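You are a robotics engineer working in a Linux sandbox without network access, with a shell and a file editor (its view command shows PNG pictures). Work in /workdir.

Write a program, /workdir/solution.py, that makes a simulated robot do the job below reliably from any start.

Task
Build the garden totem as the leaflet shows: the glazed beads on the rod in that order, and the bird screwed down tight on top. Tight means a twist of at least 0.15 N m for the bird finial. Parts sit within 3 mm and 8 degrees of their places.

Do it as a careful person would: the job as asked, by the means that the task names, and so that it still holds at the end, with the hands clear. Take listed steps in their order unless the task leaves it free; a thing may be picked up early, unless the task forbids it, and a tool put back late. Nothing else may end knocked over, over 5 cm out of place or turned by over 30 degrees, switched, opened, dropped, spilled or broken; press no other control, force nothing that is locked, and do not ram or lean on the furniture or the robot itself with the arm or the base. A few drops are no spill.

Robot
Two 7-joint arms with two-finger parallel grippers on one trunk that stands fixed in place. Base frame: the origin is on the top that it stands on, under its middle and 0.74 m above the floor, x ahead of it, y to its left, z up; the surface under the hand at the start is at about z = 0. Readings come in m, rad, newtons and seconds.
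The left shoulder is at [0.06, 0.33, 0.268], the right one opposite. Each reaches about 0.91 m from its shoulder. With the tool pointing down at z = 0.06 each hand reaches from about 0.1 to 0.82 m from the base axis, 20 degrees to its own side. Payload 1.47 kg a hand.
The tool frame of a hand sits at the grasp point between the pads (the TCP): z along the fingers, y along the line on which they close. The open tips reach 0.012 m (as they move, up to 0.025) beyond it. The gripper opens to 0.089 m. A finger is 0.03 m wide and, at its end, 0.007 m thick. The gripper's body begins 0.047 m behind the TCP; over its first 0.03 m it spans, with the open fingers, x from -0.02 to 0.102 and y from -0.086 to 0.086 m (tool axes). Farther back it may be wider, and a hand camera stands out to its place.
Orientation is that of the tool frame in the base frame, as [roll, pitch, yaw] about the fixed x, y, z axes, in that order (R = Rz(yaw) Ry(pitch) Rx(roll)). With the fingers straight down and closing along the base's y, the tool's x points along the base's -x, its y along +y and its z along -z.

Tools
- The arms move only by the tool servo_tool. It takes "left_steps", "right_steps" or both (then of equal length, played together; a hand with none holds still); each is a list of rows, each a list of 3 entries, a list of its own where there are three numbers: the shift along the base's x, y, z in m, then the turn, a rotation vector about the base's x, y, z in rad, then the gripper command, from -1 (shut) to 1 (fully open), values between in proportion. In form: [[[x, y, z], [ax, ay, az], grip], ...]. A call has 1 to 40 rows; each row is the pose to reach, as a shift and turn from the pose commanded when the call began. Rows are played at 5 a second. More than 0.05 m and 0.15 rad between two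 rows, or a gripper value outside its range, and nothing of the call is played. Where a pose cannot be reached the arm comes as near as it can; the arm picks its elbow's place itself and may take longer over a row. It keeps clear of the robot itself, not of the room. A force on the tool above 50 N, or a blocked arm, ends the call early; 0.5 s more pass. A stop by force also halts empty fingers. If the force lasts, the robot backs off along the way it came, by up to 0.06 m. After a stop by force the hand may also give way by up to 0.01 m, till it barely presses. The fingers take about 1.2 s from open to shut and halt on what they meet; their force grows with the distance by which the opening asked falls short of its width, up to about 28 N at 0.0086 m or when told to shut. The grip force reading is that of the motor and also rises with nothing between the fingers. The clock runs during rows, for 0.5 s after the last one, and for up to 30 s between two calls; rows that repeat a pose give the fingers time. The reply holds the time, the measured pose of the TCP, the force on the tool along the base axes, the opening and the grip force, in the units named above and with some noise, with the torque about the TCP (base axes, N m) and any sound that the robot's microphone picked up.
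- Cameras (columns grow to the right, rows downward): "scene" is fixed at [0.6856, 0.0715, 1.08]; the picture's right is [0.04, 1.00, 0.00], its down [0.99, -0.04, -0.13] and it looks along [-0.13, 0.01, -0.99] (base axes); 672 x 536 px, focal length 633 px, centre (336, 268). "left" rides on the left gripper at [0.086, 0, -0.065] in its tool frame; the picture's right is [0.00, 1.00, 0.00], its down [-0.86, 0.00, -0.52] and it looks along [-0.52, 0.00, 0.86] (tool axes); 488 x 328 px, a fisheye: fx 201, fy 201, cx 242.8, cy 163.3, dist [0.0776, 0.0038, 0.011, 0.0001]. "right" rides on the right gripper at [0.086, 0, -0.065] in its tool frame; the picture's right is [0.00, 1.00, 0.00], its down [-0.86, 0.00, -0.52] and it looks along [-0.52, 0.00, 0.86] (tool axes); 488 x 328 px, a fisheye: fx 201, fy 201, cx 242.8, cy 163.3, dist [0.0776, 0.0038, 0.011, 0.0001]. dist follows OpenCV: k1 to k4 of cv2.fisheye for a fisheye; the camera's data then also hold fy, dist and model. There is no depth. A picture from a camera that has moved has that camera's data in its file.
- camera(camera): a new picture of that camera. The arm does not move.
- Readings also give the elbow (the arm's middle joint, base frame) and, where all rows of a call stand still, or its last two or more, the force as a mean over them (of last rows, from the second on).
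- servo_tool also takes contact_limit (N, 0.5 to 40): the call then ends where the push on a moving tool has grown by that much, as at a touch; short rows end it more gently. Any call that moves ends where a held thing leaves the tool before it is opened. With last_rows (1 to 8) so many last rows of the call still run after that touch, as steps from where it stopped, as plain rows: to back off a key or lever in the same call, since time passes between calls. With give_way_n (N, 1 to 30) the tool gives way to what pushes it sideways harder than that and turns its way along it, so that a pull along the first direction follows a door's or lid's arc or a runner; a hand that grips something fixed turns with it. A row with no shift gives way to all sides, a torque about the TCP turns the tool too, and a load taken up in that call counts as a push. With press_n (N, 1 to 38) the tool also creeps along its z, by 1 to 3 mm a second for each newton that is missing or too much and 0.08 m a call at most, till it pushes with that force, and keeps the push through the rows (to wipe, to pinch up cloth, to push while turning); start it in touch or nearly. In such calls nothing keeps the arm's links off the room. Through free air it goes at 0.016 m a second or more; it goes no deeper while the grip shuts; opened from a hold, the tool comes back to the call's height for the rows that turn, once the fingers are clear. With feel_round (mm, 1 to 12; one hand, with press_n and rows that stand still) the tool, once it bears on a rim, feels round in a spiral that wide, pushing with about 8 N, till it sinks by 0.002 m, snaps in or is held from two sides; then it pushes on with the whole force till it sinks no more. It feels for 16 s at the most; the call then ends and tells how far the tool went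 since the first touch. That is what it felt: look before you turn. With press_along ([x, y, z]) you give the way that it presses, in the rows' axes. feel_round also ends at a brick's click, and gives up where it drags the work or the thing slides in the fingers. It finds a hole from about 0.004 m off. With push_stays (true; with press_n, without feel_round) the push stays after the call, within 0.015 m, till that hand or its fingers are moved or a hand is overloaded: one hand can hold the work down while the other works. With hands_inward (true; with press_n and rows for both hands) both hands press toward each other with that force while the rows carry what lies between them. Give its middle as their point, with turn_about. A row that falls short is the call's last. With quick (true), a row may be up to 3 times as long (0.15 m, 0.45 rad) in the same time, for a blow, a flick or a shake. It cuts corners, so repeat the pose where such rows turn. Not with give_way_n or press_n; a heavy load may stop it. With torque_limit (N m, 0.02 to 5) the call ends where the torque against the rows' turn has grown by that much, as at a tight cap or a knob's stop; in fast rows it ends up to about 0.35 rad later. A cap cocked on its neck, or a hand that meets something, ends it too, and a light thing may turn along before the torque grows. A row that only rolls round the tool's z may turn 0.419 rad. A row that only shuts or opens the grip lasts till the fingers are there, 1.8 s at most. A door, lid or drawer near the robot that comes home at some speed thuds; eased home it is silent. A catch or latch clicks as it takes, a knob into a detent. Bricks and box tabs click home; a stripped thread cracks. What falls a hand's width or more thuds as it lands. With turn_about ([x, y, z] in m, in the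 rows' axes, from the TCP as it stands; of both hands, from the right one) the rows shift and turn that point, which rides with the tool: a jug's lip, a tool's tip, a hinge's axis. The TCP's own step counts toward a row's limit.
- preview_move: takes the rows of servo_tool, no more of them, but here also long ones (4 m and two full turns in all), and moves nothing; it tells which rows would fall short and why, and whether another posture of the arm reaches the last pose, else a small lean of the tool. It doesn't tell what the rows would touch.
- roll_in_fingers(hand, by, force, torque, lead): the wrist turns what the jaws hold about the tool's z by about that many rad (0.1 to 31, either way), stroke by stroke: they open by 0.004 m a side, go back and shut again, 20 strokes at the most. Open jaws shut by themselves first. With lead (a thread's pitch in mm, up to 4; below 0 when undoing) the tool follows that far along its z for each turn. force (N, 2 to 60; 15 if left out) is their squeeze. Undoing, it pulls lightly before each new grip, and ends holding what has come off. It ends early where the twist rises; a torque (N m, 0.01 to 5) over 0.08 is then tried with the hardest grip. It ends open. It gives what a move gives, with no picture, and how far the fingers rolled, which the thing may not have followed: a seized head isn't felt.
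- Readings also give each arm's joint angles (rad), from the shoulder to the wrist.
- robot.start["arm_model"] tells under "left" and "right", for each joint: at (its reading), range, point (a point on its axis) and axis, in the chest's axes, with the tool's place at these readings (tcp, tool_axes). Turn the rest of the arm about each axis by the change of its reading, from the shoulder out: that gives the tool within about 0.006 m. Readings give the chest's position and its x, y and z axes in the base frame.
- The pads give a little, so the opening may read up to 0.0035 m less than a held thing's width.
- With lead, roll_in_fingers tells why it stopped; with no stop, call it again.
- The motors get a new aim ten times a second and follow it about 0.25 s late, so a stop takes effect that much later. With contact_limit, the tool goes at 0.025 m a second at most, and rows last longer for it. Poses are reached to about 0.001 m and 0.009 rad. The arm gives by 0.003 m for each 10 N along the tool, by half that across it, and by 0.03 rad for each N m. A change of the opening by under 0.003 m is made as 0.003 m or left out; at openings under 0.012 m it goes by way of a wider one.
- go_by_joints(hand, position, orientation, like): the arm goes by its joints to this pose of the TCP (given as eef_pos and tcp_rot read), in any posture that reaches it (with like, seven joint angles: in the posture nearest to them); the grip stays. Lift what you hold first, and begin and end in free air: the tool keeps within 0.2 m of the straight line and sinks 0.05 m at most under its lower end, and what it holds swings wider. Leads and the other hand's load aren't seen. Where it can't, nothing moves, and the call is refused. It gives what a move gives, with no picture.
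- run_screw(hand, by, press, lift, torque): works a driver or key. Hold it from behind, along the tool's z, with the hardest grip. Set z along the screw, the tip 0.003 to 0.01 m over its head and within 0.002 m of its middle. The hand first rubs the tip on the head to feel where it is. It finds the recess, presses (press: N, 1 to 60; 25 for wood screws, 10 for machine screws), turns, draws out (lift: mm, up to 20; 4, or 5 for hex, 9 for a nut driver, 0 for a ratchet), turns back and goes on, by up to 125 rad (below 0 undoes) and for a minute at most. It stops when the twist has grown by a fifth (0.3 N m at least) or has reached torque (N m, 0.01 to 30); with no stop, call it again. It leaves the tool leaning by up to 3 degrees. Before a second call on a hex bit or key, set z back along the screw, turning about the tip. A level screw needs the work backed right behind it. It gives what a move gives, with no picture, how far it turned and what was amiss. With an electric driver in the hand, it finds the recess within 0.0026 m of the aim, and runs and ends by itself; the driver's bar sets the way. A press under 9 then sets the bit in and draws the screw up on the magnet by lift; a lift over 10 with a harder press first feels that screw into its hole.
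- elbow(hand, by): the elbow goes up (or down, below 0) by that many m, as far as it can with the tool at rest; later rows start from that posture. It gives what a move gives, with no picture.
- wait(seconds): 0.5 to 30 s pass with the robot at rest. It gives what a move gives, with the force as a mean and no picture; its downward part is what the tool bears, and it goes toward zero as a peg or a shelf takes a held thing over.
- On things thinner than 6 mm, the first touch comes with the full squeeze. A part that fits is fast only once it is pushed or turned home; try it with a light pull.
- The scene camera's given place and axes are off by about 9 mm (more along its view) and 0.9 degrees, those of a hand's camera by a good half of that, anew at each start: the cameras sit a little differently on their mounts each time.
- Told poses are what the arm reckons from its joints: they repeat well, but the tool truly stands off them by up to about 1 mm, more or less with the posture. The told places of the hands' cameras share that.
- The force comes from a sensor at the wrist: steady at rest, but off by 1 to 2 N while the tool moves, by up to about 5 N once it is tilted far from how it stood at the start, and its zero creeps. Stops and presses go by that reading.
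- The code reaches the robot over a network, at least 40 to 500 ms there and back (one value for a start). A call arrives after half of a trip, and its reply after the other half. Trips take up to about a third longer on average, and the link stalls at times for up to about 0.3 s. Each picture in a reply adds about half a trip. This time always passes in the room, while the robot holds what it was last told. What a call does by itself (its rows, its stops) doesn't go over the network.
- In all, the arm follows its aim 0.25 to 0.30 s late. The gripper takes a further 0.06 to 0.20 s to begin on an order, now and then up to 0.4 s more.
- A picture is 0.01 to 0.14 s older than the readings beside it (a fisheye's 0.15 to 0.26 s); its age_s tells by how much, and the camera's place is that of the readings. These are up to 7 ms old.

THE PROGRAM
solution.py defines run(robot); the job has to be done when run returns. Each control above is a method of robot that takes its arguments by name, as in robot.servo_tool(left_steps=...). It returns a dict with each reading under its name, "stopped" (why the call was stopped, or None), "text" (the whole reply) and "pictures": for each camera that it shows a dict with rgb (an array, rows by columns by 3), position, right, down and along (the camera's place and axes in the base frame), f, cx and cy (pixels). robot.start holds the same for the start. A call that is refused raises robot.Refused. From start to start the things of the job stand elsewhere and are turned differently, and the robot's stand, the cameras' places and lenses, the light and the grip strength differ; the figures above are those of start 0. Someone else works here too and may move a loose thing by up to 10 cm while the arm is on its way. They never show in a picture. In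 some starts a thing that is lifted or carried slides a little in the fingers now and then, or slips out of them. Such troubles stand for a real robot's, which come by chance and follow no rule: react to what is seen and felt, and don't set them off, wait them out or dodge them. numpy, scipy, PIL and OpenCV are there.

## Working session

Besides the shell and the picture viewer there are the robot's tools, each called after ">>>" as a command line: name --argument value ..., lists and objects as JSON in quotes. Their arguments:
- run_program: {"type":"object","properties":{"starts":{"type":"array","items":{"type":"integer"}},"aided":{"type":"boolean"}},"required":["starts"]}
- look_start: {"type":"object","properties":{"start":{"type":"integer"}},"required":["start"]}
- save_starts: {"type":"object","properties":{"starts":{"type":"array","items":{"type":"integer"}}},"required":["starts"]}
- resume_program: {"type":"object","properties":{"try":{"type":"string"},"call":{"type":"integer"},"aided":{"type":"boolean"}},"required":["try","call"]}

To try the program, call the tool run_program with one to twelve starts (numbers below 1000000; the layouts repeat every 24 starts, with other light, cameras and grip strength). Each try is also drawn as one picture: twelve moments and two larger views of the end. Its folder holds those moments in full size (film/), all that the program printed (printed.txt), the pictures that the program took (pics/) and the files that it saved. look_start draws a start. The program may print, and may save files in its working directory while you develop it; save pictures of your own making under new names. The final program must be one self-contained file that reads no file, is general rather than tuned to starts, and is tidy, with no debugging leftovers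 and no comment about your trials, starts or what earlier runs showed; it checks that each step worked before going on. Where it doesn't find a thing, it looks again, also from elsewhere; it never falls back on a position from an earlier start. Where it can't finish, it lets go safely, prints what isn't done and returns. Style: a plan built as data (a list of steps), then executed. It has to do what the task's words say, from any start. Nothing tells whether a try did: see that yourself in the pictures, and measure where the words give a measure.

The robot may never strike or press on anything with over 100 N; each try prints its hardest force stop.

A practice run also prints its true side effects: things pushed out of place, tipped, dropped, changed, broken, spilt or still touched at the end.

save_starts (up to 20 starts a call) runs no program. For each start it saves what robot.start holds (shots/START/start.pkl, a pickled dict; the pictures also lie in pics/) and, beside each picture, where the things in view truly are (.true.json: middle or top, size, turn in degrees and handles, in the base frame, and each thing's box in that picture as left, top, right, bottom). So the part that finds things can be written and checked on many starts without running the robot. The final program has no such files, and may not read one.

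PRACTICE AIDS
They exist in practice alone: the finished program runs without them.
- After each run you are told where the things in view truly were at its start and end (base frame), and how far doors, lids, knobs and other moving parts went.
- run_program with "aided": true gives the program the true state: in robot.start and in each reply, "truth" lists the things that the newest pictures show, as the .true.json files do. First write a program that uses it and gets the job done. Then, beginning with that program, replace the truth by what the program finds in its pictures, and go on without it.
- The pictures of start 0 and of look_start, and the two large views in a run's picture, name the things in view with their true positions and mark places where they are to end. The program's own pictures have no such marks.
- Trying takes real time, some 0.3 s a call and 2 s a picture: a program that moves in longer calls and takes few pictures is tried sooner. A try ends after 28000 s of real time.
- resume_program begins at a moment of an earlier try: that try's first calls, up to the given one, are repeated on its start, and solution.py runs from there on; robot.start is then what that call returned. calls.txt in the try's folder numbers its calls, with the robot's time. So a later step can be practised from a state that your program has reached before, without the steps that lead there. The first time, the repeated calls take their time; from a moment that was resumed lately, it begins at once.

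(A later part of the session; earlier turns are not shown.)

```bash
cd /workdir && cat src/80_job.py; cat dev/tail_job.py dev/devtools.py dev/mk.sh
```

```text
# ---------------------------------------------------------------- the steps of the job

PITCH = 1.25 * MM                   # of the thread
TIGHT = 0.15                        # N m


class Job:
    """The steps that the plan is made of. Each checks its result and raises Trouble if it has not worked."""

    def __init__(self, robot):
        self.room, readings = Room(), dict(robot.start)
        left, right = self.arms = [Arm(robot, name, self.room, readings) for name in ("left", "right")]
        left.other, right.other = right, left
        self.scout = Scout(robot, self.room, self.arms)

    # ---- picking up and putting down

    def close_on(self, arm, name, grasp):
        """Slide the open fingers round a part and shut them."""
        arm.width, arm.way_out = grasp.width, [arm.pose]
        arm.ease(grasp.tool)
        arm.set_gap(0)
        if abs(arm.gap - grasp.width) > 0.005:
            raise Trouble(f"the fingers did not close on the {name} as expected")
        arm.load, arm.held = name, grasp.held

    def take(self, arm, name, grasps):
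        """Pick a loose part up by the best of some grasps."""
        costs, postures = arm.best_postures([grasp.way() for grasp in grasps])
        grasp = grasps[arm.travel(postures, costs + [grasp.cost for grasp in grasps])]
        arm.set_gap(grasp.width + 2 * SLACK)
        view = arm.view()
        self.scout.note_parts([view])
        fit = Fit(SHAPES[name], grasp.part, [view], [MM, MM, MM, 0, 0, 0], (5, 2.5))
        moved = fit.quality < 0.25 or np.linalg.norm(fit.pose.p - grasp.part.p) > 0.008
        if moved or not clear_grasps(arm, name, [grasp]):
            raise Trouble(f"the {name} or its neighbours do not lie as they did")
        self.close_on(arm, name, grasp)
        arm.withdraw()
        self.sight_load(arm, [arm.view()])

    def take_by_any(self, name, grasps_for):
        """Pick a part up with whichever arm can; gives that arm, or None."""
        for arm in self.scout.arms_for(self.room.loose[name].p):
            try:
                arm.other.park()
                self.take(arm, name, grasps_for(arm))
                return arm
            except OutOfReach:
                continue

    def sight_load(self, arm, views):
        """Measure how the part lies in the fingers."""
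        if not arm.holds:
            raise Trouble(f"the {arm.load} has slipped out of the fingers")
        spreads = [0.004, 0.004, 0.004, 0.1, 0.1, 0.1 * (arm.load == "bird")]
        fit = max((Fit(SHAPES[arm.load], arm.pose @ arm.held, views, spreads, searches, held=True)
                   for searches in ((6, 4, 2.5), (24, 12, 6, 4, 2.5))), key=lambda fit: fit.quality)
        if fit.quality < 0.3:
            raise Trouble(f"the {arm.load} is not to be made out in the fingers")
        held = arm.pose.inverse() @ fit.pose
        if arm.load != "bird":
            held.p[1] = arm.held.p[1]
            held.R = held.R if angle_between(held.axis, arm.held.axis) > 0.07 else arm.held.R
        arm.held = held

    def put_down(self, arm):
        """Stand the held part on a free spot of the board."""
        name = arm.load
        arm.other.park()
        above, down = arm.begin(*resting_ways(arm, self.room.loose[name]))
        arm.way_out = [above]
        arm.ease(down.shifted(0.012 * UP))
        arm.slide(down.shifted(-0.003 * UP), step=0.003, contact_limit=4)
        self.room.loose[name] = arm.pose @ arm.held
        arm.let_go(above)

    def move_aside(self, name):
        """Bring a part that lies awkwardly to a better place."""
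        arm = self.take_by_any(name, lambda arm: clear_grasps(arm, name, all_grasps(name, self.room.loose[name])))
        if arm is None:
            raise Trouble(f"neither hand can get at the {name}")
        self.put_down(arm)

    def fetch_bead(self, name):
        """Get a bead into a hand so that it can go on the rod; gives the arm."""
        for _ in range(3):
            pose = self.scout.locate(name)
            arm = self.take_by_any(name, lambda arm: threading_grasps(arm, name, pose))
            if arm:
                return arm
            self.move_aside(name)
        raise Trouble(f"there is no grasp of the {name} that suits the rod")

    def hand_over(self, giver):
        """Pass the bird, held by its socket, to the other hand, which takes it by its body."""
        taker = giver.other
        giver.travel(*meeting_ways(giver))
        tools = [grasp.tool for grasp in body_grasps(giver.pose @ giver.held)]
        costs, postures = taker.best_postures([[tool.backed(0.11), tool] for tool in tools])
        side = taker.travel(postures, costs)
        taker.set_gap(0.05)
        self.sight_load(giver, [taker.view(), giver.view()])
        self.close_on(taker, "bird", body_grasps(giver.pose @ giver.held)[side])
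        taker.way_out = []
        giver.let_go(giver.pose.backed(0.06))
        giver.way_out = [giver.pose.backed(0.06)]
        self.sight_load(taker, [taker.view(), giver.view()])
        giver.withdraw()
        giver.park()

    def fetch_bird(self):
        """Get the bird by its body into a hand that can set it on the rod; gives the arm."""
        for _ in range(3):
            pose = self.scout.locate("bird")
            if pose.tilt < 0.5:
                arm = self.take_by_any("bird", lambda arm: clear_grasps(arm, "bird", body_grasps(pose)) * reaches_rod(arm))
                if arm:
                    return arm
            giver = self.take_by_any("bird", lambda arm: clear_grasps(arm, "bird", socket_grasps(pose)))
            if giver is None:
                self.move_aside("bird")
                continue
            self.hand_over(giver)
            if reaches_rod(giver.other):
                return giver.other
            self.put_down(giver.other)
        raise Trouble("there is no grasp of the bird that suits the rod")

    # ---- at the rod

    def face_rod(self, arm, roll):
        """Bring the held part near the rod and see where the foot stands; gives the way onto the rod and the view."""
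        for _ in range(3):
            before = self.room.foot.p
            way = arm.begin(*rod_ways(arm, arm.load, arm.held, arm.width), roll)
            view = arm.view()
            if not self.scout.sight_foot(view):
                self.scout.seek_foot(arm)
            elif np.linalg.norm(self.room.foot.p - before) < 0.01:
                return way, view
        raise Trouble("the foot does not stay where it was seen")

    def set_on_rod(self, arm, depth, roll=0.0):
        """Lower the held part till the rod is at least `depth` deep in its hole, trying round about if need be."""
        name = arm.load
        way, view = self.face_rod(arm, roll)
        upright = way[1].R @ arm.held.R
        for offset in np.vstack([np.zeros(3), 2.5 * MM * CIRCLE[::4]]):
            self.sight_load(arm, [view])
            if name != "bird" and not passes_rod(arm, name, arm.held, arm.width):
                raise Trouble(f"the {name} has turned too far in the fingers")
            hover = Pose(over_rod(self.room, name) + offset, upright) @ arm.held.inverse()
            arm.way_out = [hover.shifted(0.01 * UP), way[0]]
            arm.ease(hover.shifted(0.003 * UP))
            arm.settle(hover)
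            arm.shift(-(HOVER + depth + 0.006) * UP, step=0.002, contact_limit=4)
            if arm.holds and hover.p[2] - arm.pose.p[2] > HOVER + depth:
                return
            arm.slide(hover.shifted(0.003 * UP))
            view = arm.view()
        raise Trouble(f"the {name} does not go onto the rod")

    def lower(self, arm):
        """Slide the held bead down the rod to its seat and let it go."""
        name = arm.load
        seated = self.room.seat(name)[2] - (arm.pose.R @ arm.held.p)[2]
        for _ in range(4):
            arm.shift((seated - 1.5 * MM - arm.pose.p[2]) * UP, step=0.01, contact_limit=10)
            if not arm.holds or arm.pose.p[2] < seated + 0.003:
                break
            arm.shift(0.003 * UP)
        else:
            raise Trouble(f"the {name} sticks on the rod")
        self.room.stack.append(name)
        arm.let_go(arm.pose.backed(0.08))

    def confirm(self, name, views=()):
        """The pose of a part on the rod, from the views or else from new ones."""
        fit = views and self.scout.on_rod(name, views) or self.scout.on_rod(name, self.scout.side_views(name, 2))
        if not fit:
            self.room.stack.remove(name)
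            raise Trouble(f"the {name} is not on the rod")
        self.room.loose.pop(name, None)
        return fit.pose

    def start_thread(self, arm):
        """Set the bird on the rod, turn it under a light push and let it go."""
        self.set_on_rod(arm, 0.0025, FIRST_TURN)
        bird = arm.pose @ arm.held
        arm.slide(*[Pose(bird.p, turn(-angle * UP) @ bird.R) @ arm.held.inverse()
                    for angle in np.arange(0.115, FIRST_TURN, 0.115)], press_n=3)
        self.room.stack.append("bird")
        arm.let_go(arm.pose.backed(0.075))

    def grip_on_rod(self, bird):
        """Grip the bird where it sits, with the tool in line with the rod; gives the arm and its idle twist reading."""
        seat = self.room.seat("bird")
        place = seat + np.clip(bird.p[2] - seat[2], 0, 0.009) * UP
        grasps = body_grasps(Pose(place, swing(bird.axis, UP) @ bird.R))
        for arm in self.scout.arms_for(seat):
            try:
                arm.other.park()
                costs, postures = arm.best_postures([grasp.way() for grasp in grasps])
                tool = grasps[arm.travel(postures, costs)].tool
            except OutOfReach:
                continue
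            arm.set_gap(OPEN)
            arm.width, arm.way_out = OPEN, [arm.pose]
            arm.ease(tool)
            arm.settle(tool)
            return arm
        raise Trouble("neither hand can get at the bird on the rod")

    def run_down(self, arm):
        """Turn the bird on, stroke by stroke, till the twist rises; the fingers are left shut on it."""
        lowest = self.room.seat("bird")[2] + finger_tip(BODY_WIDTH) - 0.009
        place = arm.pose.p
        for _ in range(22):
            angle = 1.5 - arm.chain.wrist_sense * arm.q[6]
            if angle > 0.3:
                arm.settle(Pose(place, swing(arm.pose.axis, -UP) @ arm.pose.R))
                arm.set_gap(0)
                if abs(arm.gap - BODY_WIDTH) > 0.006:
                    raise Trouble("the fingers did not close on the bird as expected")
                sink = np.clip(place[2] - lowest, 0, PITCH * angle / (2 * np.pi))
                if arm.roll(angle, sink, torque_limit=0.1):
                    return
                place = place - sink * UP
                arm.set_gap(OPEN)
            arm.roll(-np.pi)
        raise Trouble("the bird turns without coming to a stop")

    def steady_foot(self, arm):
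        """Press the foot down with two finger tips, so that it does not turn along."""
        gap = 0.07
        ways, postures, costs = steadying_ways(arm, gap)
        away, over = ways[arm.travel(postures, costs)]
        arm.set_gap(gap)
        arm.width, arm.way_out = gap - 2 * SLACK, [over, away]
        arm.ease(over)
        if not arm.shift(-0.025 * UP, step=0.002, contact_limit=4):
            raise Trouble("the fingers did not come to rest on the foot")
        arm.play([[[0, 0, 0], [0, 0, 0], arm.grip]] * 8, press_n=15, press_along=[0, 0, -1], push_stays=True)

    def tighten(self, arm):
        """Run the bird down and pull it up to twice the twist that counts as tight."""
        arm.rest(4)
        idle, twist = arm.reading("ft_torque")[2], 0.0
        self.run_down(arm)
        with suppress(OutOfReach):
            self.steady_foot(arm.other)
        for _ in range(24):
            arm.roll(0.05)
            twist = max(twist, arm.reading("ft_torque")[2] - idle)
            if twist > 2 * TIGHT:
                break
        arm.withdraw()
        arm.other.withdraw()
        if twist < 1.2 * TIGHT:
            raise Trouble(f"the bird takes a twist of only {twist:.2f} N m")

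    # ---- the steps

    def survey(self):
        self.scout.find_bench()
        self.scout.survey()

    def thread(self, name):
        views = []
        if name not in self.room.stack:
            arm = self.fetch_bead(name)
            self.set_on_rod(arm, 0.005)
            self.lower(arm)
            views = [arm.view()]
        self.confirm(name, views)

    def screw_on_bird(self):
        views = []
        if "bird" not in self.room.stack:
            arm = self.fetch_bird()
            self.start_thread(arm)
            views = [arm.view()]
        self.tighten(self.grip_on_rod(self.confirm("bird", views)))
        if self.confirm("bird").p[2] > self.room.seat("bird")[2] + 0.003:
            raise Trouble("the bird sits too high")

    def clear_hands(self):
        for arm in self.arms:
            arm.park()

    def tidy(self):
        """Bring both hands into free air and empty them. A part that has fallen is sought under the hand."""
        for arm in self.arms:
            if arm.load and not arm.holds:
                below = (arm.pose @ arm.held).p * [1, 1, 0]
                self.room.loose[arm.load] = Pose(below + 0.027 * UP)
                if np.linalg.norm(below - self.room.foot.p) < 0.015:
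                    self.room.stack.append(arm.load)
                arm.load = None
            arm.withdraw()
        for arm in self.arms:
            if arm.load:
                with suppress(Trouble):
                    self.sight_load(arm, [arm.view()])
                self.put_down(arm)


# ---------------------------------------------------------------- the plan

BEADS = ["drum", "disc", "ball", "fluted", "cone", "barrel"]        # as the leaflet shows them, from the foot up
ATTEMPTS = 6


def build_plan(job):
    """The job as a list of steps: what each is for, its action and the action's arguments."""
    return ([("find the foot and the parts", job.survey)]
            + [(f"put the {name} bead on the rod", job.thread, name) for name in BEADS]
            + [("screw the bird down tight", job.screw_on_bird), ("take the hands away", job.clear_hands)])


def carry_out(job, purpose, action, *arguments):
    """Try a step till it has worked; tells whether it has."""
    for _ in range(ATTEMPTS):
        try:
            job.tidy()
            action(*arguments)
            return True
        except Trouble as trouble:
            print(f"Trouble in the step '{purpose}': {trouble}")
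    return False


def run(robot):
    job = Job(robot)
    plan = build_plan(job)
    while plan and carry_out(job, *plan[0]):
        plan.pop(0)
    if plan and job.room.foot:
        carry_out(job, *plan[-1])
    for purpose, *_ in plan[:-1] or plan:
        print(f"Not done: {purpose}")
    if not plan:
        print("The totem is built and the bird is tight.")
_run=run
def wrap(cls,name,after,tag=None):
    f=getattr(cls,name)
    def g(s,*a,**k):
        spy=s.robot if hasattr(s,'robot') else s.scout.robot
        if tag: old=spy.tag; spy.tag=tag(*a); vprint('>>',name,spy.tag)
        pre=after(s,spy,a,None,True) if after else None
        try: r=f(s,*a,**k)
        finally:
            if tag: spy.tag=old
        if after: after(s,spy,a,r,False)
        return r
    setattr(cls,name,g)
def mm(v): return (np.asarray(v)*1e3).round(1)
def terr(spy,n,p): return mm(p-spy.truth[n]['centre']) if n in spy.truth else None
_fits=[]
_Fit=Fit
class Fit(_Fit):
    def __init__(s,*a,**k): _Fit.__init__(s,*a,**k); _fits.append(s); del _fits[:-3]
def a_load(s,spy,a,r,pre):
    arm=a[0]
    if pre: arm._h=arm.held; return
    f=max(_fits[-2:],key=lambda f:f.quality); h=arm.pose.inverse()@f.pose; d=arm._h.inverse()@h; P=arm.pose@arm.held
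    vprint('## load',arm.load,arm.name,'change',mm(d.p),np.degrees(turn_vector(d.R)).round(1),'q %.2f'%f.quality,'err old',terr(spy,arm.load,(arm.pose@arm._h).p),'new',terr(spy,arm.load,P.p),'tilt old %.1f fit %.1f'%(np.degrees((arm.pose@arm._h).tilt),np.degrees(f.pose.tilt)),'true',spy.truth.get(arm.load,{}).get('tilt'))
wrap(Job,'sight_load',a_load)
def a_foot(s,spy,a,r,pre):
    if not pre: vprint('## foot',r,'q %.2f'%_fits[-1].quality,'err',terr(spy,'foot',_fits[-1].pose.p+.12*UP),spy.truth.get('foot',{}).get('centre'))
wrap(Scout,'sight_foot',a_foot)
def a_loc(s,spy,a,r,pre):
    if not pre: vprint('## locate',a[0],r.p,'err',terr(spy,a[0],r.p),'tilt %.0f'%np.degrees(r.tilt),spy.truth.get(a[0],{}).get('tilt'))
wrap(Scout,'locate',a_loc,lambda n:'locate '+n)
def a_rod(s,spy,a,r,pre):
    if not pre: vprint('## on_rod',a[0],len(a[1]),r and ('q %.2f'%r.quality,mm(r.pose.p-s.room.seat(a[0])),'true',terr(spy,a[0],s.room.seat(a[0]))))
wrap(Scout,'on_rod',a_rod)
def a_close(s,spy,a,r,pre):
    arm,n,g=a
    if pre: vprint('## grasp',n,arm.name,g.family,'cost %.1f'%g.cost,'prefit q %.2f'%_fits[-1].quality,mm(_fits[-1].pose.p-g.part.p))
    else: vprint('## gap',n,mm(arm.gap-g.width),'miss',mm(arm.pose.p-g.tool.p))
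wrap(Job,'close_on',a_close)
def a_survey(s,spy,a,r,pre):
    if not pre: vprint('## survey foot',terr(spy,'foot',s.room.foot.p+.12*UP))
wrap(Job,'survey',a_survey,lambda:'cal')
for n in('take','put_down','hand_over','set_on_rod','lower','start_thread','tighten','steady_foot','grip_on_rod'):
    wrap(Job,n,None,lambda *a,n=n:n+' '+str(getattr(a[0],'load',None) or (a[1] if len(a)>1 else '')))
wrap(Job,'confirm',None,lambda n,*a:'confirm '+n)
def run(robot):
    spy=Spy(robot)
    try: _run(spy)
    finally:
        print('t',spy.last['t'],'calls',spy.n,'pics',len(spy.log),'cpu %.0f'%time.process_time()); spy.save()


import pickle, time
TRUE_NAMES={'ribbed drum bead':'drum','disc bead':'disc','ball bead':'ball','fluted bead':'fluted','cone bead':'cone','barrel bead':'barrel','lozenge bead':'lozenge','bird finial':'bird','totem foot':'foot','totem ware board':'board','garden totem leaflet':'leaflet'}
_LOG=open('log.txt','w'); _print=print
def vprint(*a): _print(*a,file=_LOG,flush=True)
def print(*a): _print(*a); vprint(*a)
np.set_printoptions(precision=4,suppress=True,linewidth=170)
class Spy:
    "wraps the robot, logs everything"
    def __init__(s,robot,verbose=True):
        s.r=robot; s.start=robot.start; s.Refused=robot.Refused; s.log=[]; s.truth={}; s.last=dict(robot.start); s.tag=''; s.n=0; s.verbose=verbose; s.calls=[]
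        s.note(robot.start)
    def note(s,rep):
        for t in rep.get('truth') or []: s.truth[TRUE_NAMES.get(t['name'],t['name'])]=t
        s.last.update({k:v for k,v in rep.items() if k not in('pictures','truth','arm_model')})
        for c,p in rep.get('pictures',{}).items():
            s.log.append((s.tag,c,p,{k:v for k,v in s.last.items() if k not in('pictures','truth','arm_model')},dict(s.truth)))
            if s.verbose: vprint(f'   [{s.n}] pic {len(s.log)-1} {c} {s.tag}')
    def __getattr__(s,name):
        f=getattr(s.r,name)
        def g(**k):
            s.n+=1
            try: rep=f(**k)
            except s.r.Refused as e:
                print(f'   [{s.n}] {name} REFUSED {e}'); raise
            s.note(rep)
            h=k.get('hand') or ('left' if 'left_steps' in k else 'right' if 'right_steps' in k else None)
            s.calls.append((s.n,name,k,{a:b for a,b in rep.items() if a not in('pictures','truth')}))
            if h and s.verbose and h+'_eef_pos' in rep:
                extra=[l for l in rep['text'].split('\n') if not l.startswith(('t:','left_','right_','chest','left joints','right joints'))]
                vprint(f"   [{s.n}] {name[:5]} {h[0]} t={rep['t']} p={rep[h+'_eef_pos']} F={rep[h+'_contact_force']} T={rep[h+'_ft_torque']} gap={rep[h+'_finger_gap']} g={rep[h+'_grip_force']}",
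                      np.round(rep[h+'_joint angles'],2) if name=='go_by_joints' else '', ('dq=%.2f'%np.abs(np.array(rep[h+'_joint angles'])-k['like']).max()) if 'like' in k else '', ' | '.join(extra))
            return rep
        return g
    def save(s):
        for e in s.log: e[2]['rgb']=np.asarray(e[2]['rgb'])
        pickle.dump((s.log,s.truth,s.calls,{k:v for k,v in s.start.items() if k!='pictures'}),open('log.pkl','wb'))
def true_room(T,room=None):
    room=room or Room()
    Z=lambda d:turn([0,0,np.radians(d)])
    room.board=Pose(T['board']['centre'][:2]+[0],Z(T['board']['yaw']))
    room.foot=Pose(T['foot']['centre'][:2]+[0])
    room.leaflet=Pose(T['leaflet']['centre'][:2]+[0],Z(T['leaflet']['yaw']+180))
    for n in SHAPES:
        if n in T: room.loose[n]=Pose(T[n]['centre'])
    return room
def dev_arms(spy,room):
    rd=dict(spy.start); A={h:Arm(spy,h,room,rd) for h in('left','right')}
    A['left'].other=A['right']; A['right'].other=A['left']; return A
#!/bin/bash
# mk.sh tail...: build solution.py from src plus dev tails
cd /workdir; cat src/*.py "$@" > solution.py; python3 -m py_compile solution.py
```

```bash
cd /workdir && grep -E '^(##|>>|Trouble)|REFUSED' runs/014_start3/log.txt | cut -c1-220 | head -150
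```

```text
>> survey cal
## survey foot [-0.1 -0.6  0. ]
>> locate locate drum
## locate drum [0.4258 0.3616 0.0274] err [-0.2 -0.4  1.4] tilt 21 19
>> take take drum
## grasp drum left (0, np.float64(0.8726646259971648)) cost 0.5 prefit q 0.67 [-0.   0.7 -0.4]
## gap drum -0.4 miss [ 0.  -0.2  0.3]
## load drum left change [13.3 -1.8 -2.9] [1.1 1.6 0. ] q 0.49 err old [-0.3 -0.4  1.9] new [-0.9 11.  -5.6] tilt old 21.2 fit 22.8 true 19
>> set_on_rod set_on_rod drum
## foot True q 0.76 err [-1.3 -2.1  0. ] [0.56, 0.185, 0.12]
## load drum left change [-2.6  1.5  2.6] [-0.  13.7 -0. ] q 0.43 err old [ 5.5 10.  -2.2] new [4.1 7.8 0.4] tilt old 0.1 fit 13.7 true 2
## load drum left change [-0.7  1.1  0.1] [ 1.4 -0.5 -0. ] q 0.42 err old [4.  7.8 2.1] new [3.6 7.1 2.2] tilt old 0.2 fit 1.4 true 16
## load drum left change [ 0.4  0.9 -0.4] [ 0.8  0.  -0. ] q 0.45 err old [4.1 6.9 2.7] new [4.3 7.3 2.4] tilt old 0.1 fit 0.9 true 16
## load drum left change [ 0.5  1.3 -0.1] [ 0.5 -0.1 -0. ] q 0.42 err old [4.5 7.2 2.8] new [4.7 7.6 2.7] tilt old 0.1 fit 0.6 true 16
## load drum left change [-1.3  1.  -0.4] [ 2.1 -1.4 -0. ] q 0.41 err old [4.7 7.1 2. ] new [4.  6.  1.6] tilt old 0.3 fit 2.9 true 16
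## load drum left change [-0.   0.8 -0.1] [ 0.4 -0.6 -0. ] q 0.43 err old [4.1 6.4 1.9] new [4.1 6.4 1.8] tilt old 0.3 fit 0.4 true 16
## load drum left change [0.6 1.2 0.1] [ 0.9 -0.3 -0. ] q 0.41 err old [4.1 5.8 2.6] new [4.4 6.3 2.7] tilt old 0.3 fit 0.9 true 16
Trouble in the step 'put the drum bead on the rod': the drum does not go onto the rod
## load drum left change [0.3 1.1 0.7] [-0.1  0.2  0. ] q 0.43 err old [ 4.5  7.6 -0.2] new [4.8 8.  0.4] tilt old 13.7 fit 13.8 true 2
>> put_down put_down drum
>> locate locate drum
## locate drum [0.3564 0.1011 0.0323] err [-0.6 -0.9  1.3] tilt 0 0
>> take take drum
## grasp drum left (11, np.float64(0.5759586531581288)) cost 0.9 prefit q 0.71 [-1.2  0.4 -0.5]
## gap drum -0.4 miss [0.1 0.4 0.7]
## load drum left change [ 2.2 -0.2 -1.4] [ 0.2 -1.2  0. ] q 0.64 err old [-0.6 -0.2  1.9] new [-2.8  0.4  0.5] tilt old 0.2 fit 1.4 true 1
>> set_on_rod set_on_rod drum
## foot True q 0.76 err [ 0.4 -1.1  0. ] [0.56, 0.185, 0.12]
## load drum left change [-0.1 -0.5  0.6] [ 0.4 -0.6  0. ] q 0.67 err old [ 0.4 -2.4  0.1] new [ 0.4 -2.3  0.6] tilt old 0.1 fit 0.8 true 1
>> lower lower drum
Trouble in the step 'put the drum bead on the rod': the drum sticks on the rod
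## load drum left change [-0.2 -0.2  0.1] [ 0.1 -0.6  0. ] q 0.70 err old [ 0.3 -2.3  0.6] new [ 0.3 -2.1  0.7] tilt old 0.2 fit 0.4 true 0
>> put_down put_down drum
>> locate locate drum
## locate drum [0.3975 0.1117 0.0325] err [-0.5 -1.3  1.5] tilt 0 0
>> take take drum
## grasp drum left (3, np.float64(0.6981317007977318)) cost 1.0 prefit q 0.75 [ 0.3  0.4 -0.9]
## gap drum 0.8 miss [-0.2  0.3 -0.2]
## load drum left change [ 0.2 -1.   0. ] [-0.2  0.2 -0. ] q 0.46 err old [-0.9  0.1  1.4] new [-0.7  0.2  1.5] tilt old 0.2 fit 0.4 true 0
>> set_on_rod set_on_rod drum
## foot True q 0.89 err [-1.1 -1.9  0. ] [0.56, 0.185, 0.12]
## load drum left change [-0.1 -0.4  0.3] [-0.1 -1.4 -0. ] q 0.47 err old [ 0.1 -0.7  0.7] new [ 0.  -0.8  1. ] tilt old 0.2 fit 1.7 true 0
>> lower lower drum
>> confirm confirm drum
## on_rod drum 1 ('q 0.78', array([1. , 0.9, 0.2]), 'true', array([-1.1, -0.9,  0. ]))
>> locate locate disc
## locate disc [0.8421 0.3401 0.0209] err [ 0.1 -0.9  0.9] tilt 1 0
>> take take disc
## grasp disc left (22, np.float64(0.6981317007977318)) cost 2.6 prefit q 0.74 [-0.3  0.4  0.3]
## gap disc 1.4 miss [-0.3  0.8  0.6]
## load disc left change [ 7.4 -2.5 -0.7] [ 1.2 -0.4 -0. ] q 0.59 err old [-0.2  0.5  1.4] new [ 3.9 -5.6  0.5] tilt old 1.3 fit 0.9 true 0
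>> set_on_rod set_on_rod disc
## foot True q 0.79 err [ 0.3 -1.5  0. ] [0.56, 0.185, 0.12]
## load disc left change [-6.2 -0.2  2.4] [ 3.5 -1.4 -0. ] q 0.41 err old [-1.5 -7.2  1. ] new [ 0.1 -1.2  3.5] tilt old 0.3 fit 3.7 true 1
>> lower lower disc
Trouble in the step 'put the disc bead on the rod': the disc sticks on the rod
## load disc left change [-0.4 -0.1  0.5] [ 3.  -0.5 -0. ] q 0.43 err old [-0.1 -0.9  3.7] new [ 0.  -0.6  4.2] tilt old 0.2 fit 2.9 true 0
>> put_down put_down disc
>> locate locate disc
## locate disc [0.3598 0.1124 0.021 ] err [-0.2 -0.6  1. ] tilt 0 0
>> take take disc
## grasp disc left (4, np.float64(0.6981317007977318)) cost 2.7 prefit q 0.78 [ 0.1  0.2 -0.6]
## gap disc -1.4 miss [-0.8  0.2  0.7]
## load disc left change [ 2.8  0.1 -0.1] [-0.2  2.9 -0. ] q 0.37 err old [-0.8 -0.2  1.9] new [0.6 2.3 1.9] tilt old 0.1 fit 3.0 true 0
>> set_on_rod set_on_rod disc
## foot True q 0.83 err [-0.6 -1.8  0. ] [0.56, 0.185, 0.12]
## load disc left change [4.9 0.9 0. ] [-2.4 -2.9 -0. ] q 0.32 err old [1.1 1.3 1.1] new [3.5 5.6 1.1] tilt old 0.1 fit 3.7 true 0
## load disc left change [-15.   -2.6  -1.1] [ 6.2 12.   0.2] q 0.31 err old [3.5 5.8 1.8] new [-4.  -7.2  0.8] tilt old 0.1 fit 13.6 true 0
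## load disc left change [ 5.5 -0.9  0.7] [-4.  -1.4 -0. ] q 0.32 err old [-3.5 -7.3 -1.3] new [-0.7 -2.4 -0.7] tilt old 0.2 fit 4.3 true 13
## load disc left change [-0.2 -1.1  0.7] [-1.  -1.9 -0. ] q 0.38 err old [-1.3 -2.3 -0.6] new [-1.4 -2.4  0.1] tilt old 0.3 fit 2.3 true 11
## load disc left change [ 1.1 -0.7  0.2] [-1.2 -1.6  0. ] q 0.39 err old [-1.1 -2.7 -0.1] new [-0.5 -1.7  0.1] tilt old 0.3 fit 2.2 true 11
>> lower lower disc
>> confirm confirm disc
## on_rod disc 1 ('q 0.52', array([-2.6, -1.5,  2.4]), 'true', array([ 0.4, -1.8,  0. ]))
>> locate locate ball
## locate ball [0.6197 0.0692 0.0329] err [-0.3 -0.8  0.9] tilt 0 0
>> take take ball
## grasp ball left (2, np.float64(0.5759586531581288)) cost 0.6 prefit q 0.84 [ 0.   0.1 -0.1]
## gap ball -0.0 miss [-0.1 -0.1  0.2]
## load ball left change [ 0.2 -0.8 -0.4] [ 1.1  0.4 -0. ] q 0.75 err old [-0.1 -0.6  0.6] new [ 0.  -0.5  0.2] tilt old 0.2 fit 1.1 true 1
>> set_on_rod set_on_rod ball
## foot True q 0.64 err [-0.4 -1.1  0. ] [0.56, 0.185, 0.12]
## load ball left change [ 0.4 -0.9  0. ] [-0.2 -0.   0. ] q 0.69 err old [-0.6 -0.7  0.9] new [-0.3 -0.4  0.9] tilt old 0.0 fit 0.2 true 0
>> lower lower ball
>> confirm confirm ball
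## on_rod ball 1 ('q 0.85', array([ 1.4, -0.1,  0.6]), 'true', array([-0.4, -0.1,  0. ]))
>> locate locate fluted
## locate fluted [0.5737 0.3503 0.0195] err [-0.3 -0.7  0.5] tilt 33 29
>> take take fluted
## grasp fluted left (1, np.float64(0.8726646259971648)) cost 1.5 prefit q 0.60 [ 0.5 -1.1  2.1]
## gap fluted -1.0 miss [-0.1 -0.   0.3]
## load fluted left change [2.1 0.8 0.5] [ 0.  -4.1  0. ] q 0.67 err old [ 0.  -0.7  0.2] new [-0.6  1.2 -0.4] tilt old 33.4 fit 29.4 true 29
>> set_on_rod set_on_rod fluted
## foot True q 0.59 err [-1.2 -1.6  0. ] [0.56, 0.185, 0.12]
## load fluted left change [-1.3  0.7 -0.3] [1.  0.5 0. ] q 0.74 err old [0.6 0.3 1.2] new [-0.  -0.8  0.9] tilt old 0.2 fit 1.1 true 0
>> lower lower fluted
>> confirm confirm fluted
## on_rod fluted 1 ('q 0.62', array([-1.1, -3.9,  2.1]), 'true', array([-0.2, -0.6,  0. ]))
>> locate locate cone
## locate cone [0.4376 0.1453 0.0298] err [ 0.6 -0.7  0.8] tilt 0 0
>> take take cone
## grasp cone left (6, np.float64(-0.5235987755982988)) cost 3.2 prefit q 0.76 [0.4 1.3 0.2]
## gap cone -1.2 miss [ 0.2 -0.2  0.8]
## load cone left change [ 4.6 -0.4 -7.5] [ 0.3 10.4 -0. ] q 0.52 err old [-0.  -1.1  2.1] new [-0.1  3.5 -5.4] tilt old 0.3 fit 10.6 true 0
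>> set_on_rod set_on_rod cone
## foot True q 0.67 err [ 0.  -0.9  0. ] [0.56, 0.185, 0.12]
## load cone left change [ 2.1 -0.4 -3.5] [ 2.3 17.7 -0.8] q 0.47 err old [ 0.3  4.6 -4.4] new [ 0.3  6.7 -7.9] tilt old 0.1 fit 17.7 true 10
>> lower lower cone
Trouble in the step 'put the cone bead on the rod': the cone sticks on the rod
## load cone left change [ 18.9  -3.6 -15.9] [-3.2  6.4  0.3] q 0.38 err old [-0.2  8.  -9.3] new [ -0.3  21.2 -30.3] tilt old 17.7 fit 23.9 true 25
>> put_down put_down cone
>> locate locate cone
## locate cone [0.3652 0.1041 0.0296] err [ 0.2 -0.9  0.6] tilt 0 0
>> take take cone
## grasp cone left (11, np.float64(0.5759586531581288)) cost 3.3 prefit q 0.85 [-0.5  0.2 -0.3]
## gap cone -0.8 miss [-0.   0.9 -0.1]
## load cone left change [0.  0.6 0.4] [-0.2  2.6  0. ] q 0.70 err old [0.4 0.2 0.5] new [0.4 0.2 1. ] tilt old 0.1 fit 2.6 true 0
>> set_on_rod set_on_rod cone
## foot True q 0.66 err [ 0.6 -1.9  0. ] [0.56, 0.185, 0.12]
## load cone left change [ 0.6  0.3 -0.2] [-0.3  2.6 -0. ] q 0.73 err old [ 0.2 -0.4  1.2] new [ 0.2 -1.   1. ] tilt old 0.1 fit 2.6 true 0
>> lower lower cone
>> confirm confirm cone
## on_rod cone 1 ('q 0.78', array([-0.4, -0.6,  1.1]), 'true', array([ 0.6, -0.9, -0.5]))
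>> locate locate barrel
## locate barrel [0.6842 0.222  0.0264] err [ 0.2 -1.   1.4] tilt 0 0
>> take take barrel
## grasp barrel left (5, np.float64(-0.2617993877991494)) cost 0.9 prefit q 0.92 [ 0.3  0.9 -0.3]
## gap barrel 0.6 miss [0.4 0.6 0.4]
## load barrel left change [ 0.4 -0.4 -0.8] [ 0.3 -5.  -0.2] q 0.61 err old [-0.3 -0.4  2.2] new [-0.2 -0.   1.4] tilt old 0.1 fit 4.9 true 0
>> set_on_rod set_on_rod barrel
## foot True q 0.74 err [-0.2 -1.9  0. ] [0.56, 0.185, 0.12]
## load barrel left change [-0.2 -0.1 -0. ] [-1.5  2.5  0. ] q 0.63 err old [ 0.8 -0.2  0.9] new [ 0.7 -0.4  0.9] tilt old 0.1 fit 3.0 true 5
## load barrel left change [ 0.2 -0.4 -0. ] [-0.6  2.4 -0.1] q 0.64 err old [-0.2 -0.2  1.1] new [-0.1 -0.1  1. ] tilt old 0.2 fit 2.4 true 5
## load barrel left change [ 0.2 -0.5 -0. ] [-2.7  7.3  0.2] q 0.62 err old [0.  0.4 1.2] new [0.1 0.5 1.2] tilt old 0.3 fit 8.1 true 5
>> lower lower barrel
>> confirm confirm barrel
## on_rod barrel 1 ('q 0.96', array([1.2, 1. , 3. ]), 'true', array([-1.2, -1.9,  0. ]))
>> locate locate bird
## locate bird [0.3183 0.1998 0.0279] err [-0.7 -1.2  1.9] tilt 97 96
>> take take bird
## grasp bird left (np.float64(4.71238898038469), 0.0) cost 0.2 prefit q 0.90 [-0.2  1.1 -0.7]
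## gap bird 1.8 miss [-0.2  0.4  0.3]
## load bird left change [-1.  -6.3  6.9] [-13.3  -3.5 -11.8] q 0.47 err old [-0.1 -0.7  2.6] new [-5.   3.  -4.6] tilt old 96.9 fit 84.0 true 96
>> hand_over hand_over bird
## load bird left change [-4.9  4.5 -3.5] [10.4 -3.9 13.8] q 0.32 err old [-0.3 -7.6  1.2] new [-3.7 -0.9  1.6] tilt old 33.6 fit 42.9 true 46
## grasp bird right 3.141592653589793 cost 0.0 prefit q 0.32 [0. 0. 0.]
## gap bird 1.6 miss [-0.5 -0.4 -0.2]
## load bird right change [ 4.2 -0.3 -0.1] [ 1.6  7.2 -1.9] q 0.57 err old [-4.1 -1.1  2.2] new [ 0.1 -1.6  1.8] tilt old 42.9 fit 45.2 true 46
>> put_down put_down bird
>> locate locate bird
```

```bash
cd /workdir && grep -E '^(##|Trouble)|REFUSED' runs/014_start1/log.txt | cut -c1-220 | head -70; cat dev/logsheet.py; ls runs/014_start1
```

```text
Trouble in the step 'find the foot and the parts': the right camera's pictures do not agree
## survey foot [ 0.4 -0.8  0. ]
## locate drum [0.4132 0.1188 0.0322] err [ 0.2 -0.2  1.2] tilt 0 0
## grasp drum left (16, np.float64(0.5759586531581288)) cost 1.0 prefit q 0.89 [0.3 0.8 0.4]
## gap drum 0.4 miss [0.4 0.1 0.5]
## load drum left change [ 0.1 -0.  -0.2] [ 0.4  0.3 -0. ] q 0.72 err old [-0.3  0.6  1.6] new [-0.3  0.5  1.4] tilt old 0.1 fit 0.6 true 1
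## foot True q 0.76 err [0.3 0.  0. ] [0.435, -0.01, 0.12]
## load drum left change [0.3 0.1 0.3] [-0.1 -0.4  0. ] q 0.74 err old [-0.2 -0.2  0.7] new [-0.2 -0.5  1. ] tilt old 0.0 fit 0.5 true 0
Trouble in the step 'put the drum bead on the rod': the drum sticks on the rod
## load drum left change [ 0.3  0.1 -0. ] [0.4 0.3 0. ] q 0.73 err old [-0.1 -0.1  1.5] new [-0.1 -0.5  1.5] tilt old 0.0 fit 0.5 true 1
## locate drum [ 0.4263 -0.1714  0.0317] err [ 0.3 -0.4  0.7] tilt 0 0
## grasp drum right (21, np.float64(0.5759586531581288)) cost 1.3 prefit q 0.83 [-1.1  0.6  0.4]
## gap drum 0.8 miss [ 0.1 -0.1  0.4]
## load drum right change [-1.3 -0.2  0.1] [-0.3  1.2  0. ] q 0.58 err old [ 0.2 -0.7  1.3] new [-0.7  0.2  1.5] tilt old 0.2 fit 1.3 true 0
## foot True q 0.75 err [-1.4 -0.7  0. ] [0.435, -0.01, 0.12]
## load drum right change [ 0.2  0.1 -0. ] [0.  0.7 0. ] q 0.58 err old [-1.1  0.1  1. ] new [-0.9  0.   1. ] tilt old 0.2 fit 0.5 true 0
Trouble in the step 'put the drum bead on the rod': the drum sticks on the rod
## load drum right change [ 0.4  0.3 -0.1] [-0.4  0.7  0.1] q 0.56 err old [-0.9  0.6  1.5] new [-0.5  0.4  1.4] tilt old 0.4 fit 1.1 true 1
## locate drum [0.4252 0.1507 0.0324] err [ 0.2 -0.3  1.4] tilt 0 0
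## grasp drum left (3, np.float64(0.5759586531581288)) cost 0.9 prefit q 0.86 [-0.  -0.9  0.2]
## gap drum -0.0 miss [-0.2  0.2  0. ]
## load drum left change [ 0.1 -1.  -0.1] [-0.1  1.4 -0. ] q 0.61 err old [-0.1  0.5  1. ] new [0.  0.6 0.9] tilt old 0.1 fit 1.5 true 0
## foot True q 0.73 err [ 0.4 -0.8  0. ] [0.435, -0.01, 0.12]
## load drum left change [ 0.5 -1.1  0.1] [-1.1  0.1  0. ] q 0.58 err old [0.2 0.4 0.8] new [0.6 0.6 0.9] tilt old 0.1 fit 1.2 true 0
Trouble in the step 'put the drum bead on the rod': the drum sticks on the rod
## load drum left change [-0.  -0.8  0. ] [-0.8  0.5  0. ] q 0.60 err old [0.6 0.8 0.7] new [0.6 0.8 0.7] tilt old 0.2 fit 1.0 true 0
## locate drum [ 0.4267 -0.1709  0.0316] err [ 0.7 -0.9  0.6] tilt 0 0
## grasp drum right (11, np.float64(0.5759586531581288)) cost 1.4 prefit q 0.89 [ 0.7 -0.3  0.4]
## gap drum 0.4 miss [-0.3 -0.   0.5]
## load drum right change [-1.4  0.7 -0.4] [ 0.2  0.4 -0. ] q 0.75 err old [-0.2 -0.2  0.9] new [ 1.1 -0.6  0.6] tilt old 0.1 fit 0.6 true 0
## foot True q 0.72 err [ 2.3 -2.1  0. ] [0.435, -0.01, 0.12]
## load drum right change [ 0.3  0.5 -0.2] [-0.3  0.7 -0. ] q 0.69 err old [ 0.7 -1.1  1.3] new [ 0.6 -0.8  1.1] tilt old 0.1 fit 0.8 true 0
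Trouble in the step 'put the drum bead on the rod': the drum sticks on the rod
## load drum right change [0.  0.2 0.4] [-0.3  0.7 -0. ] q 0.72 err old [ 0.7 -1.1  1. ] new [ 0.7 -1.1  1.3] tilt old 0.2 fit 0.6 true 0
## locate drum [ 0.3662 -0.1302  0.0316] err [ 0.2 -0.2  0.6] tilt 0 0
## grasp drum right (20, np.float64(0.5759586531581288)) cost 1.4 prefit q 0.76 [-0.6  0.8  0.2]
Trouble in the step 'put the drum bead on the rod': the fingers did not close on the drum as expected
## locate drum [ 0.3901 -0.1865  0.0317] err [ 1.1 -0.5  0.7] tilt 0 0
## grasp drum right (19, np.float64(0.5759586531581288)) cost 1.6 prefit q 0.75 [-0.5  1.4  0.3]
## gap drum -1.2 miss [ 0.   0.1 -0.6]
Trouble in the step 'put the drum bead on the rod': the right hand was stopped on its way out
import pickle,sys,cv2,numpy as np
def sheet(ims,cols,out):
    h=max(i.shape[0] for i in ims); w=max(i.shape[1] for i in ims)
    ims=[cv2.copyMakeBorder(i,0,h-i.shape[0],0,w-i.shape[1],cv2.BORDER_CONSTANT) for i in ims]
    while len(ims)%cols: ims.append(np.zeros_like(ims[0]))
    cv2.imwrite(out,np.vstack([np.hstack(ims[i:i+cols]) for i in range(0,len(ims),cols)]))
if __name__=='__main__':
    log=pickle.load(open(sys.argv[1]+'/log.pkl','rb'))[0]
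    idx=eval(sys.argv[2]); k=float(sys.argv[3]); cols=int(sys.argv[4])
    ims=[]
    for i in idx:
        im=cv2.resize(log[i][2]['rgb'][:,:,::-1],None,fx=k,fy=k,interpolation=cv2.INTER_CUBIC)
        cv2.putText(im,f'{i} {log[i][0]}',(5,20),0,0.6,(0,255,255),2); ims.append(im)
    sheet(ims,cols,'view/log.png')
calls.txt
film
film.png
log.pkl
log.txt
pics
printed.txt
solution.py
```

```bash
cd /workdir && tail -45 runs/014_start1/log.txt | cut -c1-330; grep -n -B6 -A3 REFUSED runs/014_start5/log.txt | cut -c1-330 | head -60
```

```text
   [271] go_by r t=512.7 p=[0.3471, -0.0907, 0.1166] F=[-0.1, -0.3, -0.1] T=[0.05, -0.03, -0.01] gap=0.07 g=0.0 [ 2.22 -0.22 -1.36  2.42 -0.58  1.01 -0.71] dq=0.05 
   [272] servo r t=514.0 p=[0.3472, -0.0905, 0.1167] F=[-0.2, -0.3, -0.2] T=[0.05, -0.04, -0.01] gap=0.07 g=0.0   
   [273] pic 50 right locate drum
## locate drum [ 0.3662 -0.1302  0.0316] err [ 0.2 -0.2  0.6] tilt 0 0
>> take take drum
   [274] go_by r t=517.2 p=[0.3651, -0.1281, 0.1161] F=[0.0, -0.7, -0.4] T=[0.07, -0.04, 0.0] gap=0.07 g=0.1 [ 1.82 -0.02 -0.94  2.44 -0.66  1.04 -0.79] dq=0.10 
   [275] servo r t=518.6 p=[0.3651, -0.1277, 0.1163] F=[-0.3, -0.4, -0.3] T=[0.04, -0.06, 0.0] gap=0.07 g=0.0   
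   [276] servo r t=519.8 p=[0.3651, -0.1277, 0.1163] F=[-0.3, -0.5, -0.5] T=[0.04, -0.07, 0.01] gap=0.07 g=0.0   
   [277] pic 51 right take drum
## grasp drum right (20, np.float64(0.5759586531581288)) cost 1.4 prefit q 0.76 [-0.6  0.8  0.2]
   [278] servo r t=524.5 p=[0.3647, -0.1282, 0.0412] F=[-0.1, -0.5, -0.5] T=[0.06, -0.05, 0.0] gap=0.07 g=0.2   
   [279] servo r t=527.0 p=[0.3647, -0.1283, 0.0412] F=[-0.1, -0.6, -0.6] T=[0.05, -0.05, 0.0] gap=0.0 g=22.4   
Trouble in the step 'put the drum bead on the rod': the fingers did not close on the drum as expected
   [280] servo r t=529.4 p=[0.3646, -0.1283, 0.0412] F=[-0.2, -0.4, -0.7] T=[0.03, -0.06, 0.0] gap=0.0692 g=0.2   
   [281] servo r t=531.5 p=[0.3655, -0.1277, 0.1165] F=[-0.2, -0.4, -0.5] T=[0.05, -0.06, -0.01] gap=0.0692 g=0.2   
>> locate locate drum
   [282] go_by r t=532.9 p=[0.3504, -0.0921, 0.1214] F=[-0.2, -0.3, -0.2] T=[0.05, -0.04, -0.02] gap=0.0696 g=0.0 [ 1.79 -0.09 -0.96  2.42 -0.44  0.96 -0.84] dq=0.02 
   [283] servo r t=534.1 p=[0.3503, -0.0923, 0.1213] F=[-0.2, -0.3, -0.4] T=[0.04, -0.04, -0.02] gap=0.0696 g=0.0   
   [284] pic 52 right locate drum
   [285] go_by r t=536.5 p=[0.4019, -0.1324, 0.3529] F=[0.0, -0.4, -0.3] T=[0.05, 0.02, -0.02] gap=0.0696 g=0.2 [ 1.72 -0.49 -0.86  1.95 -0.48  1.58 -0.38] dq=0.08 
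   [286] go_by r t=538.8 p=[0.4299, -0.175, 0.1167] F=[0.1, 0.2, 0.4] T=[-0.01, 0.01, 0.0] gap=0.0696 g=0.1 [ 2.4  -0.42 -1.92  2.14 -0.39  1.21  0.32] dq=0.04 
   [287] servo r t=540.0 p=[0.4298, -0.1751, 0.1167] F=[0.0, 0.0, 0.3] T=[0.0, 0.01, -0.01] gap=0.0696 g=0.1   
   [288] pic 53 right locate drum
## locate drum [ 0.3901 -0.1865  0.0317] err [ 1.1 -0.5  0.7] tilt 0 0
>> take take drum
   [289] go_by r t=544.1 p=[0.4658, -0.2448, 0.1714] F=[-0.4, -0.4, -0.9] T=[-0.05, -0.1, 0.04] gap=0.0696 g=0.1 [ 1.82  0.38 -1.17  2.32 -0.82  1.16 -0.9 ] dq=0.05 
   [290] go_by r t=545.6 p=[0.3888, -0.1837, 0.1164] F=[-0.4, -0.3, -0.3] T=[0.03, -0.07, 0.01] gap=0.0696 g=0.1 [ 1.85  0.   -1.15  2.42 -0.59  1.07 -0.74] dq=0.03 
   [291] servo r t=547.0 p=[0.3893, -0.1841, 0.1167] F=[-0.2, -0.3, -0.4] T=[0.02, -0.05, -0.01] gap=0.0696 g=0.0   
   [292] servo r t=548.3 p=[0.3893, -0.1841, 0.1167] F=[-0.3, -0.4, -0.3] T=[0.05, -0.06, 0.0] gap=0.0696 g=0.1   
   [293] pic 54 right take drum
## grasp drum right (19, np.float64(0.5759586531581288)) cost 1.6 prefit q 0.75 [-0.5  1.4  0.3]
   [294] servo r t=553.0 p=[0.3896, -0.1837, 0.0408] F=[-0.4, -0.2, -0.2] T=[0.03, -0.06, 0.0] gap=0.0692 g=0.0   
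   [295] servo r t=555.0 p=[0.3894, -0.1837, 0.0408] F=[-0.3, -0.2, -0.1] T=[0.06, -0.05, -0.01] gap=0.0544 g=27.9   
## gap drum -1.2 miss [ 0.   0.1 -0.6]
   [296] servo r t=556.6 p=[0.3894, -0.184, 0.1155] F=[-0.1, -0.2, -0.7] T=[0.01, -0.02, -0.03] gap=0.0236 g=1.3   stopped in row 5 (right hand): the held thing left the tool; the commanded pose is now the measured one
Trouble in the step 'put the drum bead on the rod': the right hand was stopped on its way out
   [297] go_by r t=560.0 p=[0.2612, -0.6761, 0.3796] F=[0.0, 0.0, -0.1] T=[0.01, 0.01, 0.0] gap=0.0 g=21.7 [ 1.23  0.35 -2.44  1.86  0.22  1.55 -1.15] dq=0.10 
Not done: put the drum bead on the rod
Not done: put the disc bead on the rod
Not done: put the ball bead on the rod
Not done: put the fluted bead on the rod
Not done: put the cone bead on the rod
Not done: put the barrel bead on the rod
Not done: screw the bird down tight
t 560.0 calls 297 pics 55 cpu 26
71-## gap drum -0.7 miss [-0.1 -0.   0.3]
72-   [62] servo l t=112.6 p=[0.5019, 0.0692, 0.12] F=[0.1, 0.3, -2.4] T=[-0.12, 0.06, 0.01] gap=0.0549 g=27.2   
73-   [63] servo l t=113.8 p=[0.5019, 0.0692, 0.1199] F=[0.1, 0.4, -2.5] T=[-0.14, 0.06, 0.02] gap=0.0549 g=26.8   
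74-   [64] pic 17 left take drum
75-## load drum left change [ 0.8 -1.3 -2.2] [0.1 5.1 0. ] q 0.69 err old [ 0.  -0.4  1. ] new [-0.4 -1.1 -1.2] tilt old 0.2 fit 5.2 true 0
76->> set_on_rod set_on_rod drum
77:   [65] go_by_joints REFUSED it found no way there; nothing moved
78-Trouble in the step 'put the drum bead on the rod': go_by_joints was refused: it found no way there; nothing moved
79-   [66] servo l t=115.8 p=[0.5018, 0.0693, 0.1199] F=[0.0, 0.4, -2.4] T=[-0.14, 0.05, 0.02] gap=0.0549 g=26.9   
80-   [67] pic 18 left 
--
386-Trouble in the step 'put the disc bead on the rod': the disc does not go onto the rod
387-   [311] servo r t=525.0 p=[0.4948, -0.1705, 0.2892] F=[-0.8, 0.7, 0.1] T=[-0.15, -0.13, 0.0] gap=0.0588 g=27.2   
388-   [312] servo r t=526.2 p=[0.4947, -0.1705, 0.2892] F=[-0.7, 0.6, 0.1] T=[-0.13, -0.12, -0.01] gap=0.0588 g=27.0   
389-   [313] pic 56 right 
390-## load disc right change [ 3.6 -1.  -0.4] [-0.2 -0.2  0. ] q 0.54 err old [ 0.7 -0.4 -0.1] new [-1.7  2.1 -0.9] tilt old 7.2 fit 7.0 true 0
391->> put_down put_down disc
392:   [314] go_by_joints REFUSED it found no way there; nothing moved
393-Trouble in the step 'put the disc bead on the rod': go_by_joints was refused: it found no way there; nothing moved
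394-   [315] servo r t=528.5 p=[0.4947, -0.1704, 0.2892] F=[-0.8, 0.8, 0.1] T=[-0.14, -0.13, 0.0] gap=0.0588 g=27.1   
395-   [316] pic 57 right 
396-## load disc right change [ 0.1 -1.   0. ] [-0.2 -0.3 -0. ] q 0.52 err old [-1.7  2.2 -0.9] new [-1.8  2.2 -0.9] tilt old 7.2 fit 7.0 true 0
397->> put_down put_down disc
398:   [317] go_by_joints REFUSED it found no way there; nothing moved
399-Trouble in the step 'put the disc bead on the rod': go_by_joints was refused: it found no way there; nothing moved
400-   [318] servo r t=530.7 p=[0.4947, -0.1705, 0.2892] F=[-0.7, 0.7, 0.0] T=[-0.13, -0.11, 0.0] gap=0.0588 g=26.7   
401-   [319] pic 58 right 
402-## load disc right change [ 0.5 -1.2 -0. ] [-0.3 -0.3  0. ] q 0.52 err old [-1.8  2.1 -0.9] new [-2.1  2.4 -1. ] tilt old 7.2 fit 6.9 true 0
403->> put_down put_down disc
404:   [320] go_by_joints REFUSED it found no way there; nothing moved
405-Trouble in the step 'put the disc bead on the rod': go_by_joints was refused: it found no way there; nothing moved
406-   [321] servo r t=533.1 p=[0.4947, -0.1704, 0.2892] F=[-0.9, 0.7, 0.2] T=[-0.15, -0.14, -0.01] gap=0.0588 g=26.4   
407-   [322] pic 59 right 
408-## load disc right change [-0.1 -1.1 -0.1] [-0.4 -0.2 -0.1] q 0.52 err old [-2.1  2.5 -1. ] new [-2.   2.5 -1.1] tilt old 7.2 fit 7.1 true 0
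409->> put_down put_down disc
410:   [323] go_by_joints REFUSED it found no way there; nothing moved
411-Trouble in the step 'put the disc bead on the rod': go_by_joints was refused: it found no way there; nothing moved
412-   [324] servo r t=535.5 p=[0.4947, -0.1705, 0.2892] F=[-0.8, 0.6, 0.0] T=[-0.11, -0.12, -0.02] gap=0.0588 g=27.0   
413-   [325] pic 60 right 
414-## load disc right change [-0.1 -1.1 -0. ] [-0.3 -0.1  0. ] q 0.54 err old [-2.   2.4 -1.1] new [-2.   2.3 -1.1] tilt old 7.2 fit 7.1 true 0
415->> put_down put_down disc
416:   [326] go_by_joints REFUSED it found no way there; nothing moved
417-Trouble in the step 'put the disc bead on the rod': go_by_joints was refused: it found no way there; nothing moved
418-   [327] servo r t=537.9 p=[0.4947, -0.1704, 0.2892] F=[-0.9, 0.8, 0.2] T=[-0.16, -0.14, 0.0] gap=0.0588 g=26.1   
419-   [328] pic 61 right 
420-## load disc right change [ 0.  -1.1 -0.1] [-0.4 -0.1  0. ] q 0.54 err old [-2.   2.4 -1.1] new [-2.   2.4 -1.2] tilt old 7.2 fit 7.1 true 0
421->> put_down put_down disc
422:   [329] go_by_joints REFUSED it found no way there; nothing moved
423-Trouble in the step 'take the hands away': go_by_joints was refused: it found no way there; nothing moved
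424-   [330] servo r t=540.3 p=[0.4947, -0.1705, 0.2892] F=[-0.8, 0.8, 0.1] T=[-0.14, -0.12, 0.01] gap=0.0588 g=26.9   
425-   [331] pic 62 right 
426-## load disc right change [-0.  -1.1  0.1] [-0.4  0.  -0. ] q 0.54 err old [-2.   2.3 -1.2] new [-2.   2.3 -1.1] tilt old 7.2 fit 7.3 true 0
427->> put_down put_down disc
428:   [332] go_by_joints REFUSED it found no way there; nothing moved
429-Trouble in the step 'take the hands away': go_by_joints was refused: it found no way there; nothing moved
430-   [333] servo r t=542.6 p=[0.4947, -0.1705, 0.2892] F=[-0.9, 0.8, 0.1] T=[-0.15, -0.14, 0.0] gap=0.0588 g=26.8   
431-   [334] pic 63 right 
432-## load disc right change [ 0.1 -1.2  0.1] [-0.3 -0.2  0. ] q 0.54 err old [-2.   2.3 -1.1] new [-2.   2.4 -1. ] tilt old 7.2 fit 7.1 true 0
433->> put_down put_down disc
434:   [335] go_by_joints REFUSED it found no way there; nothing moved
```

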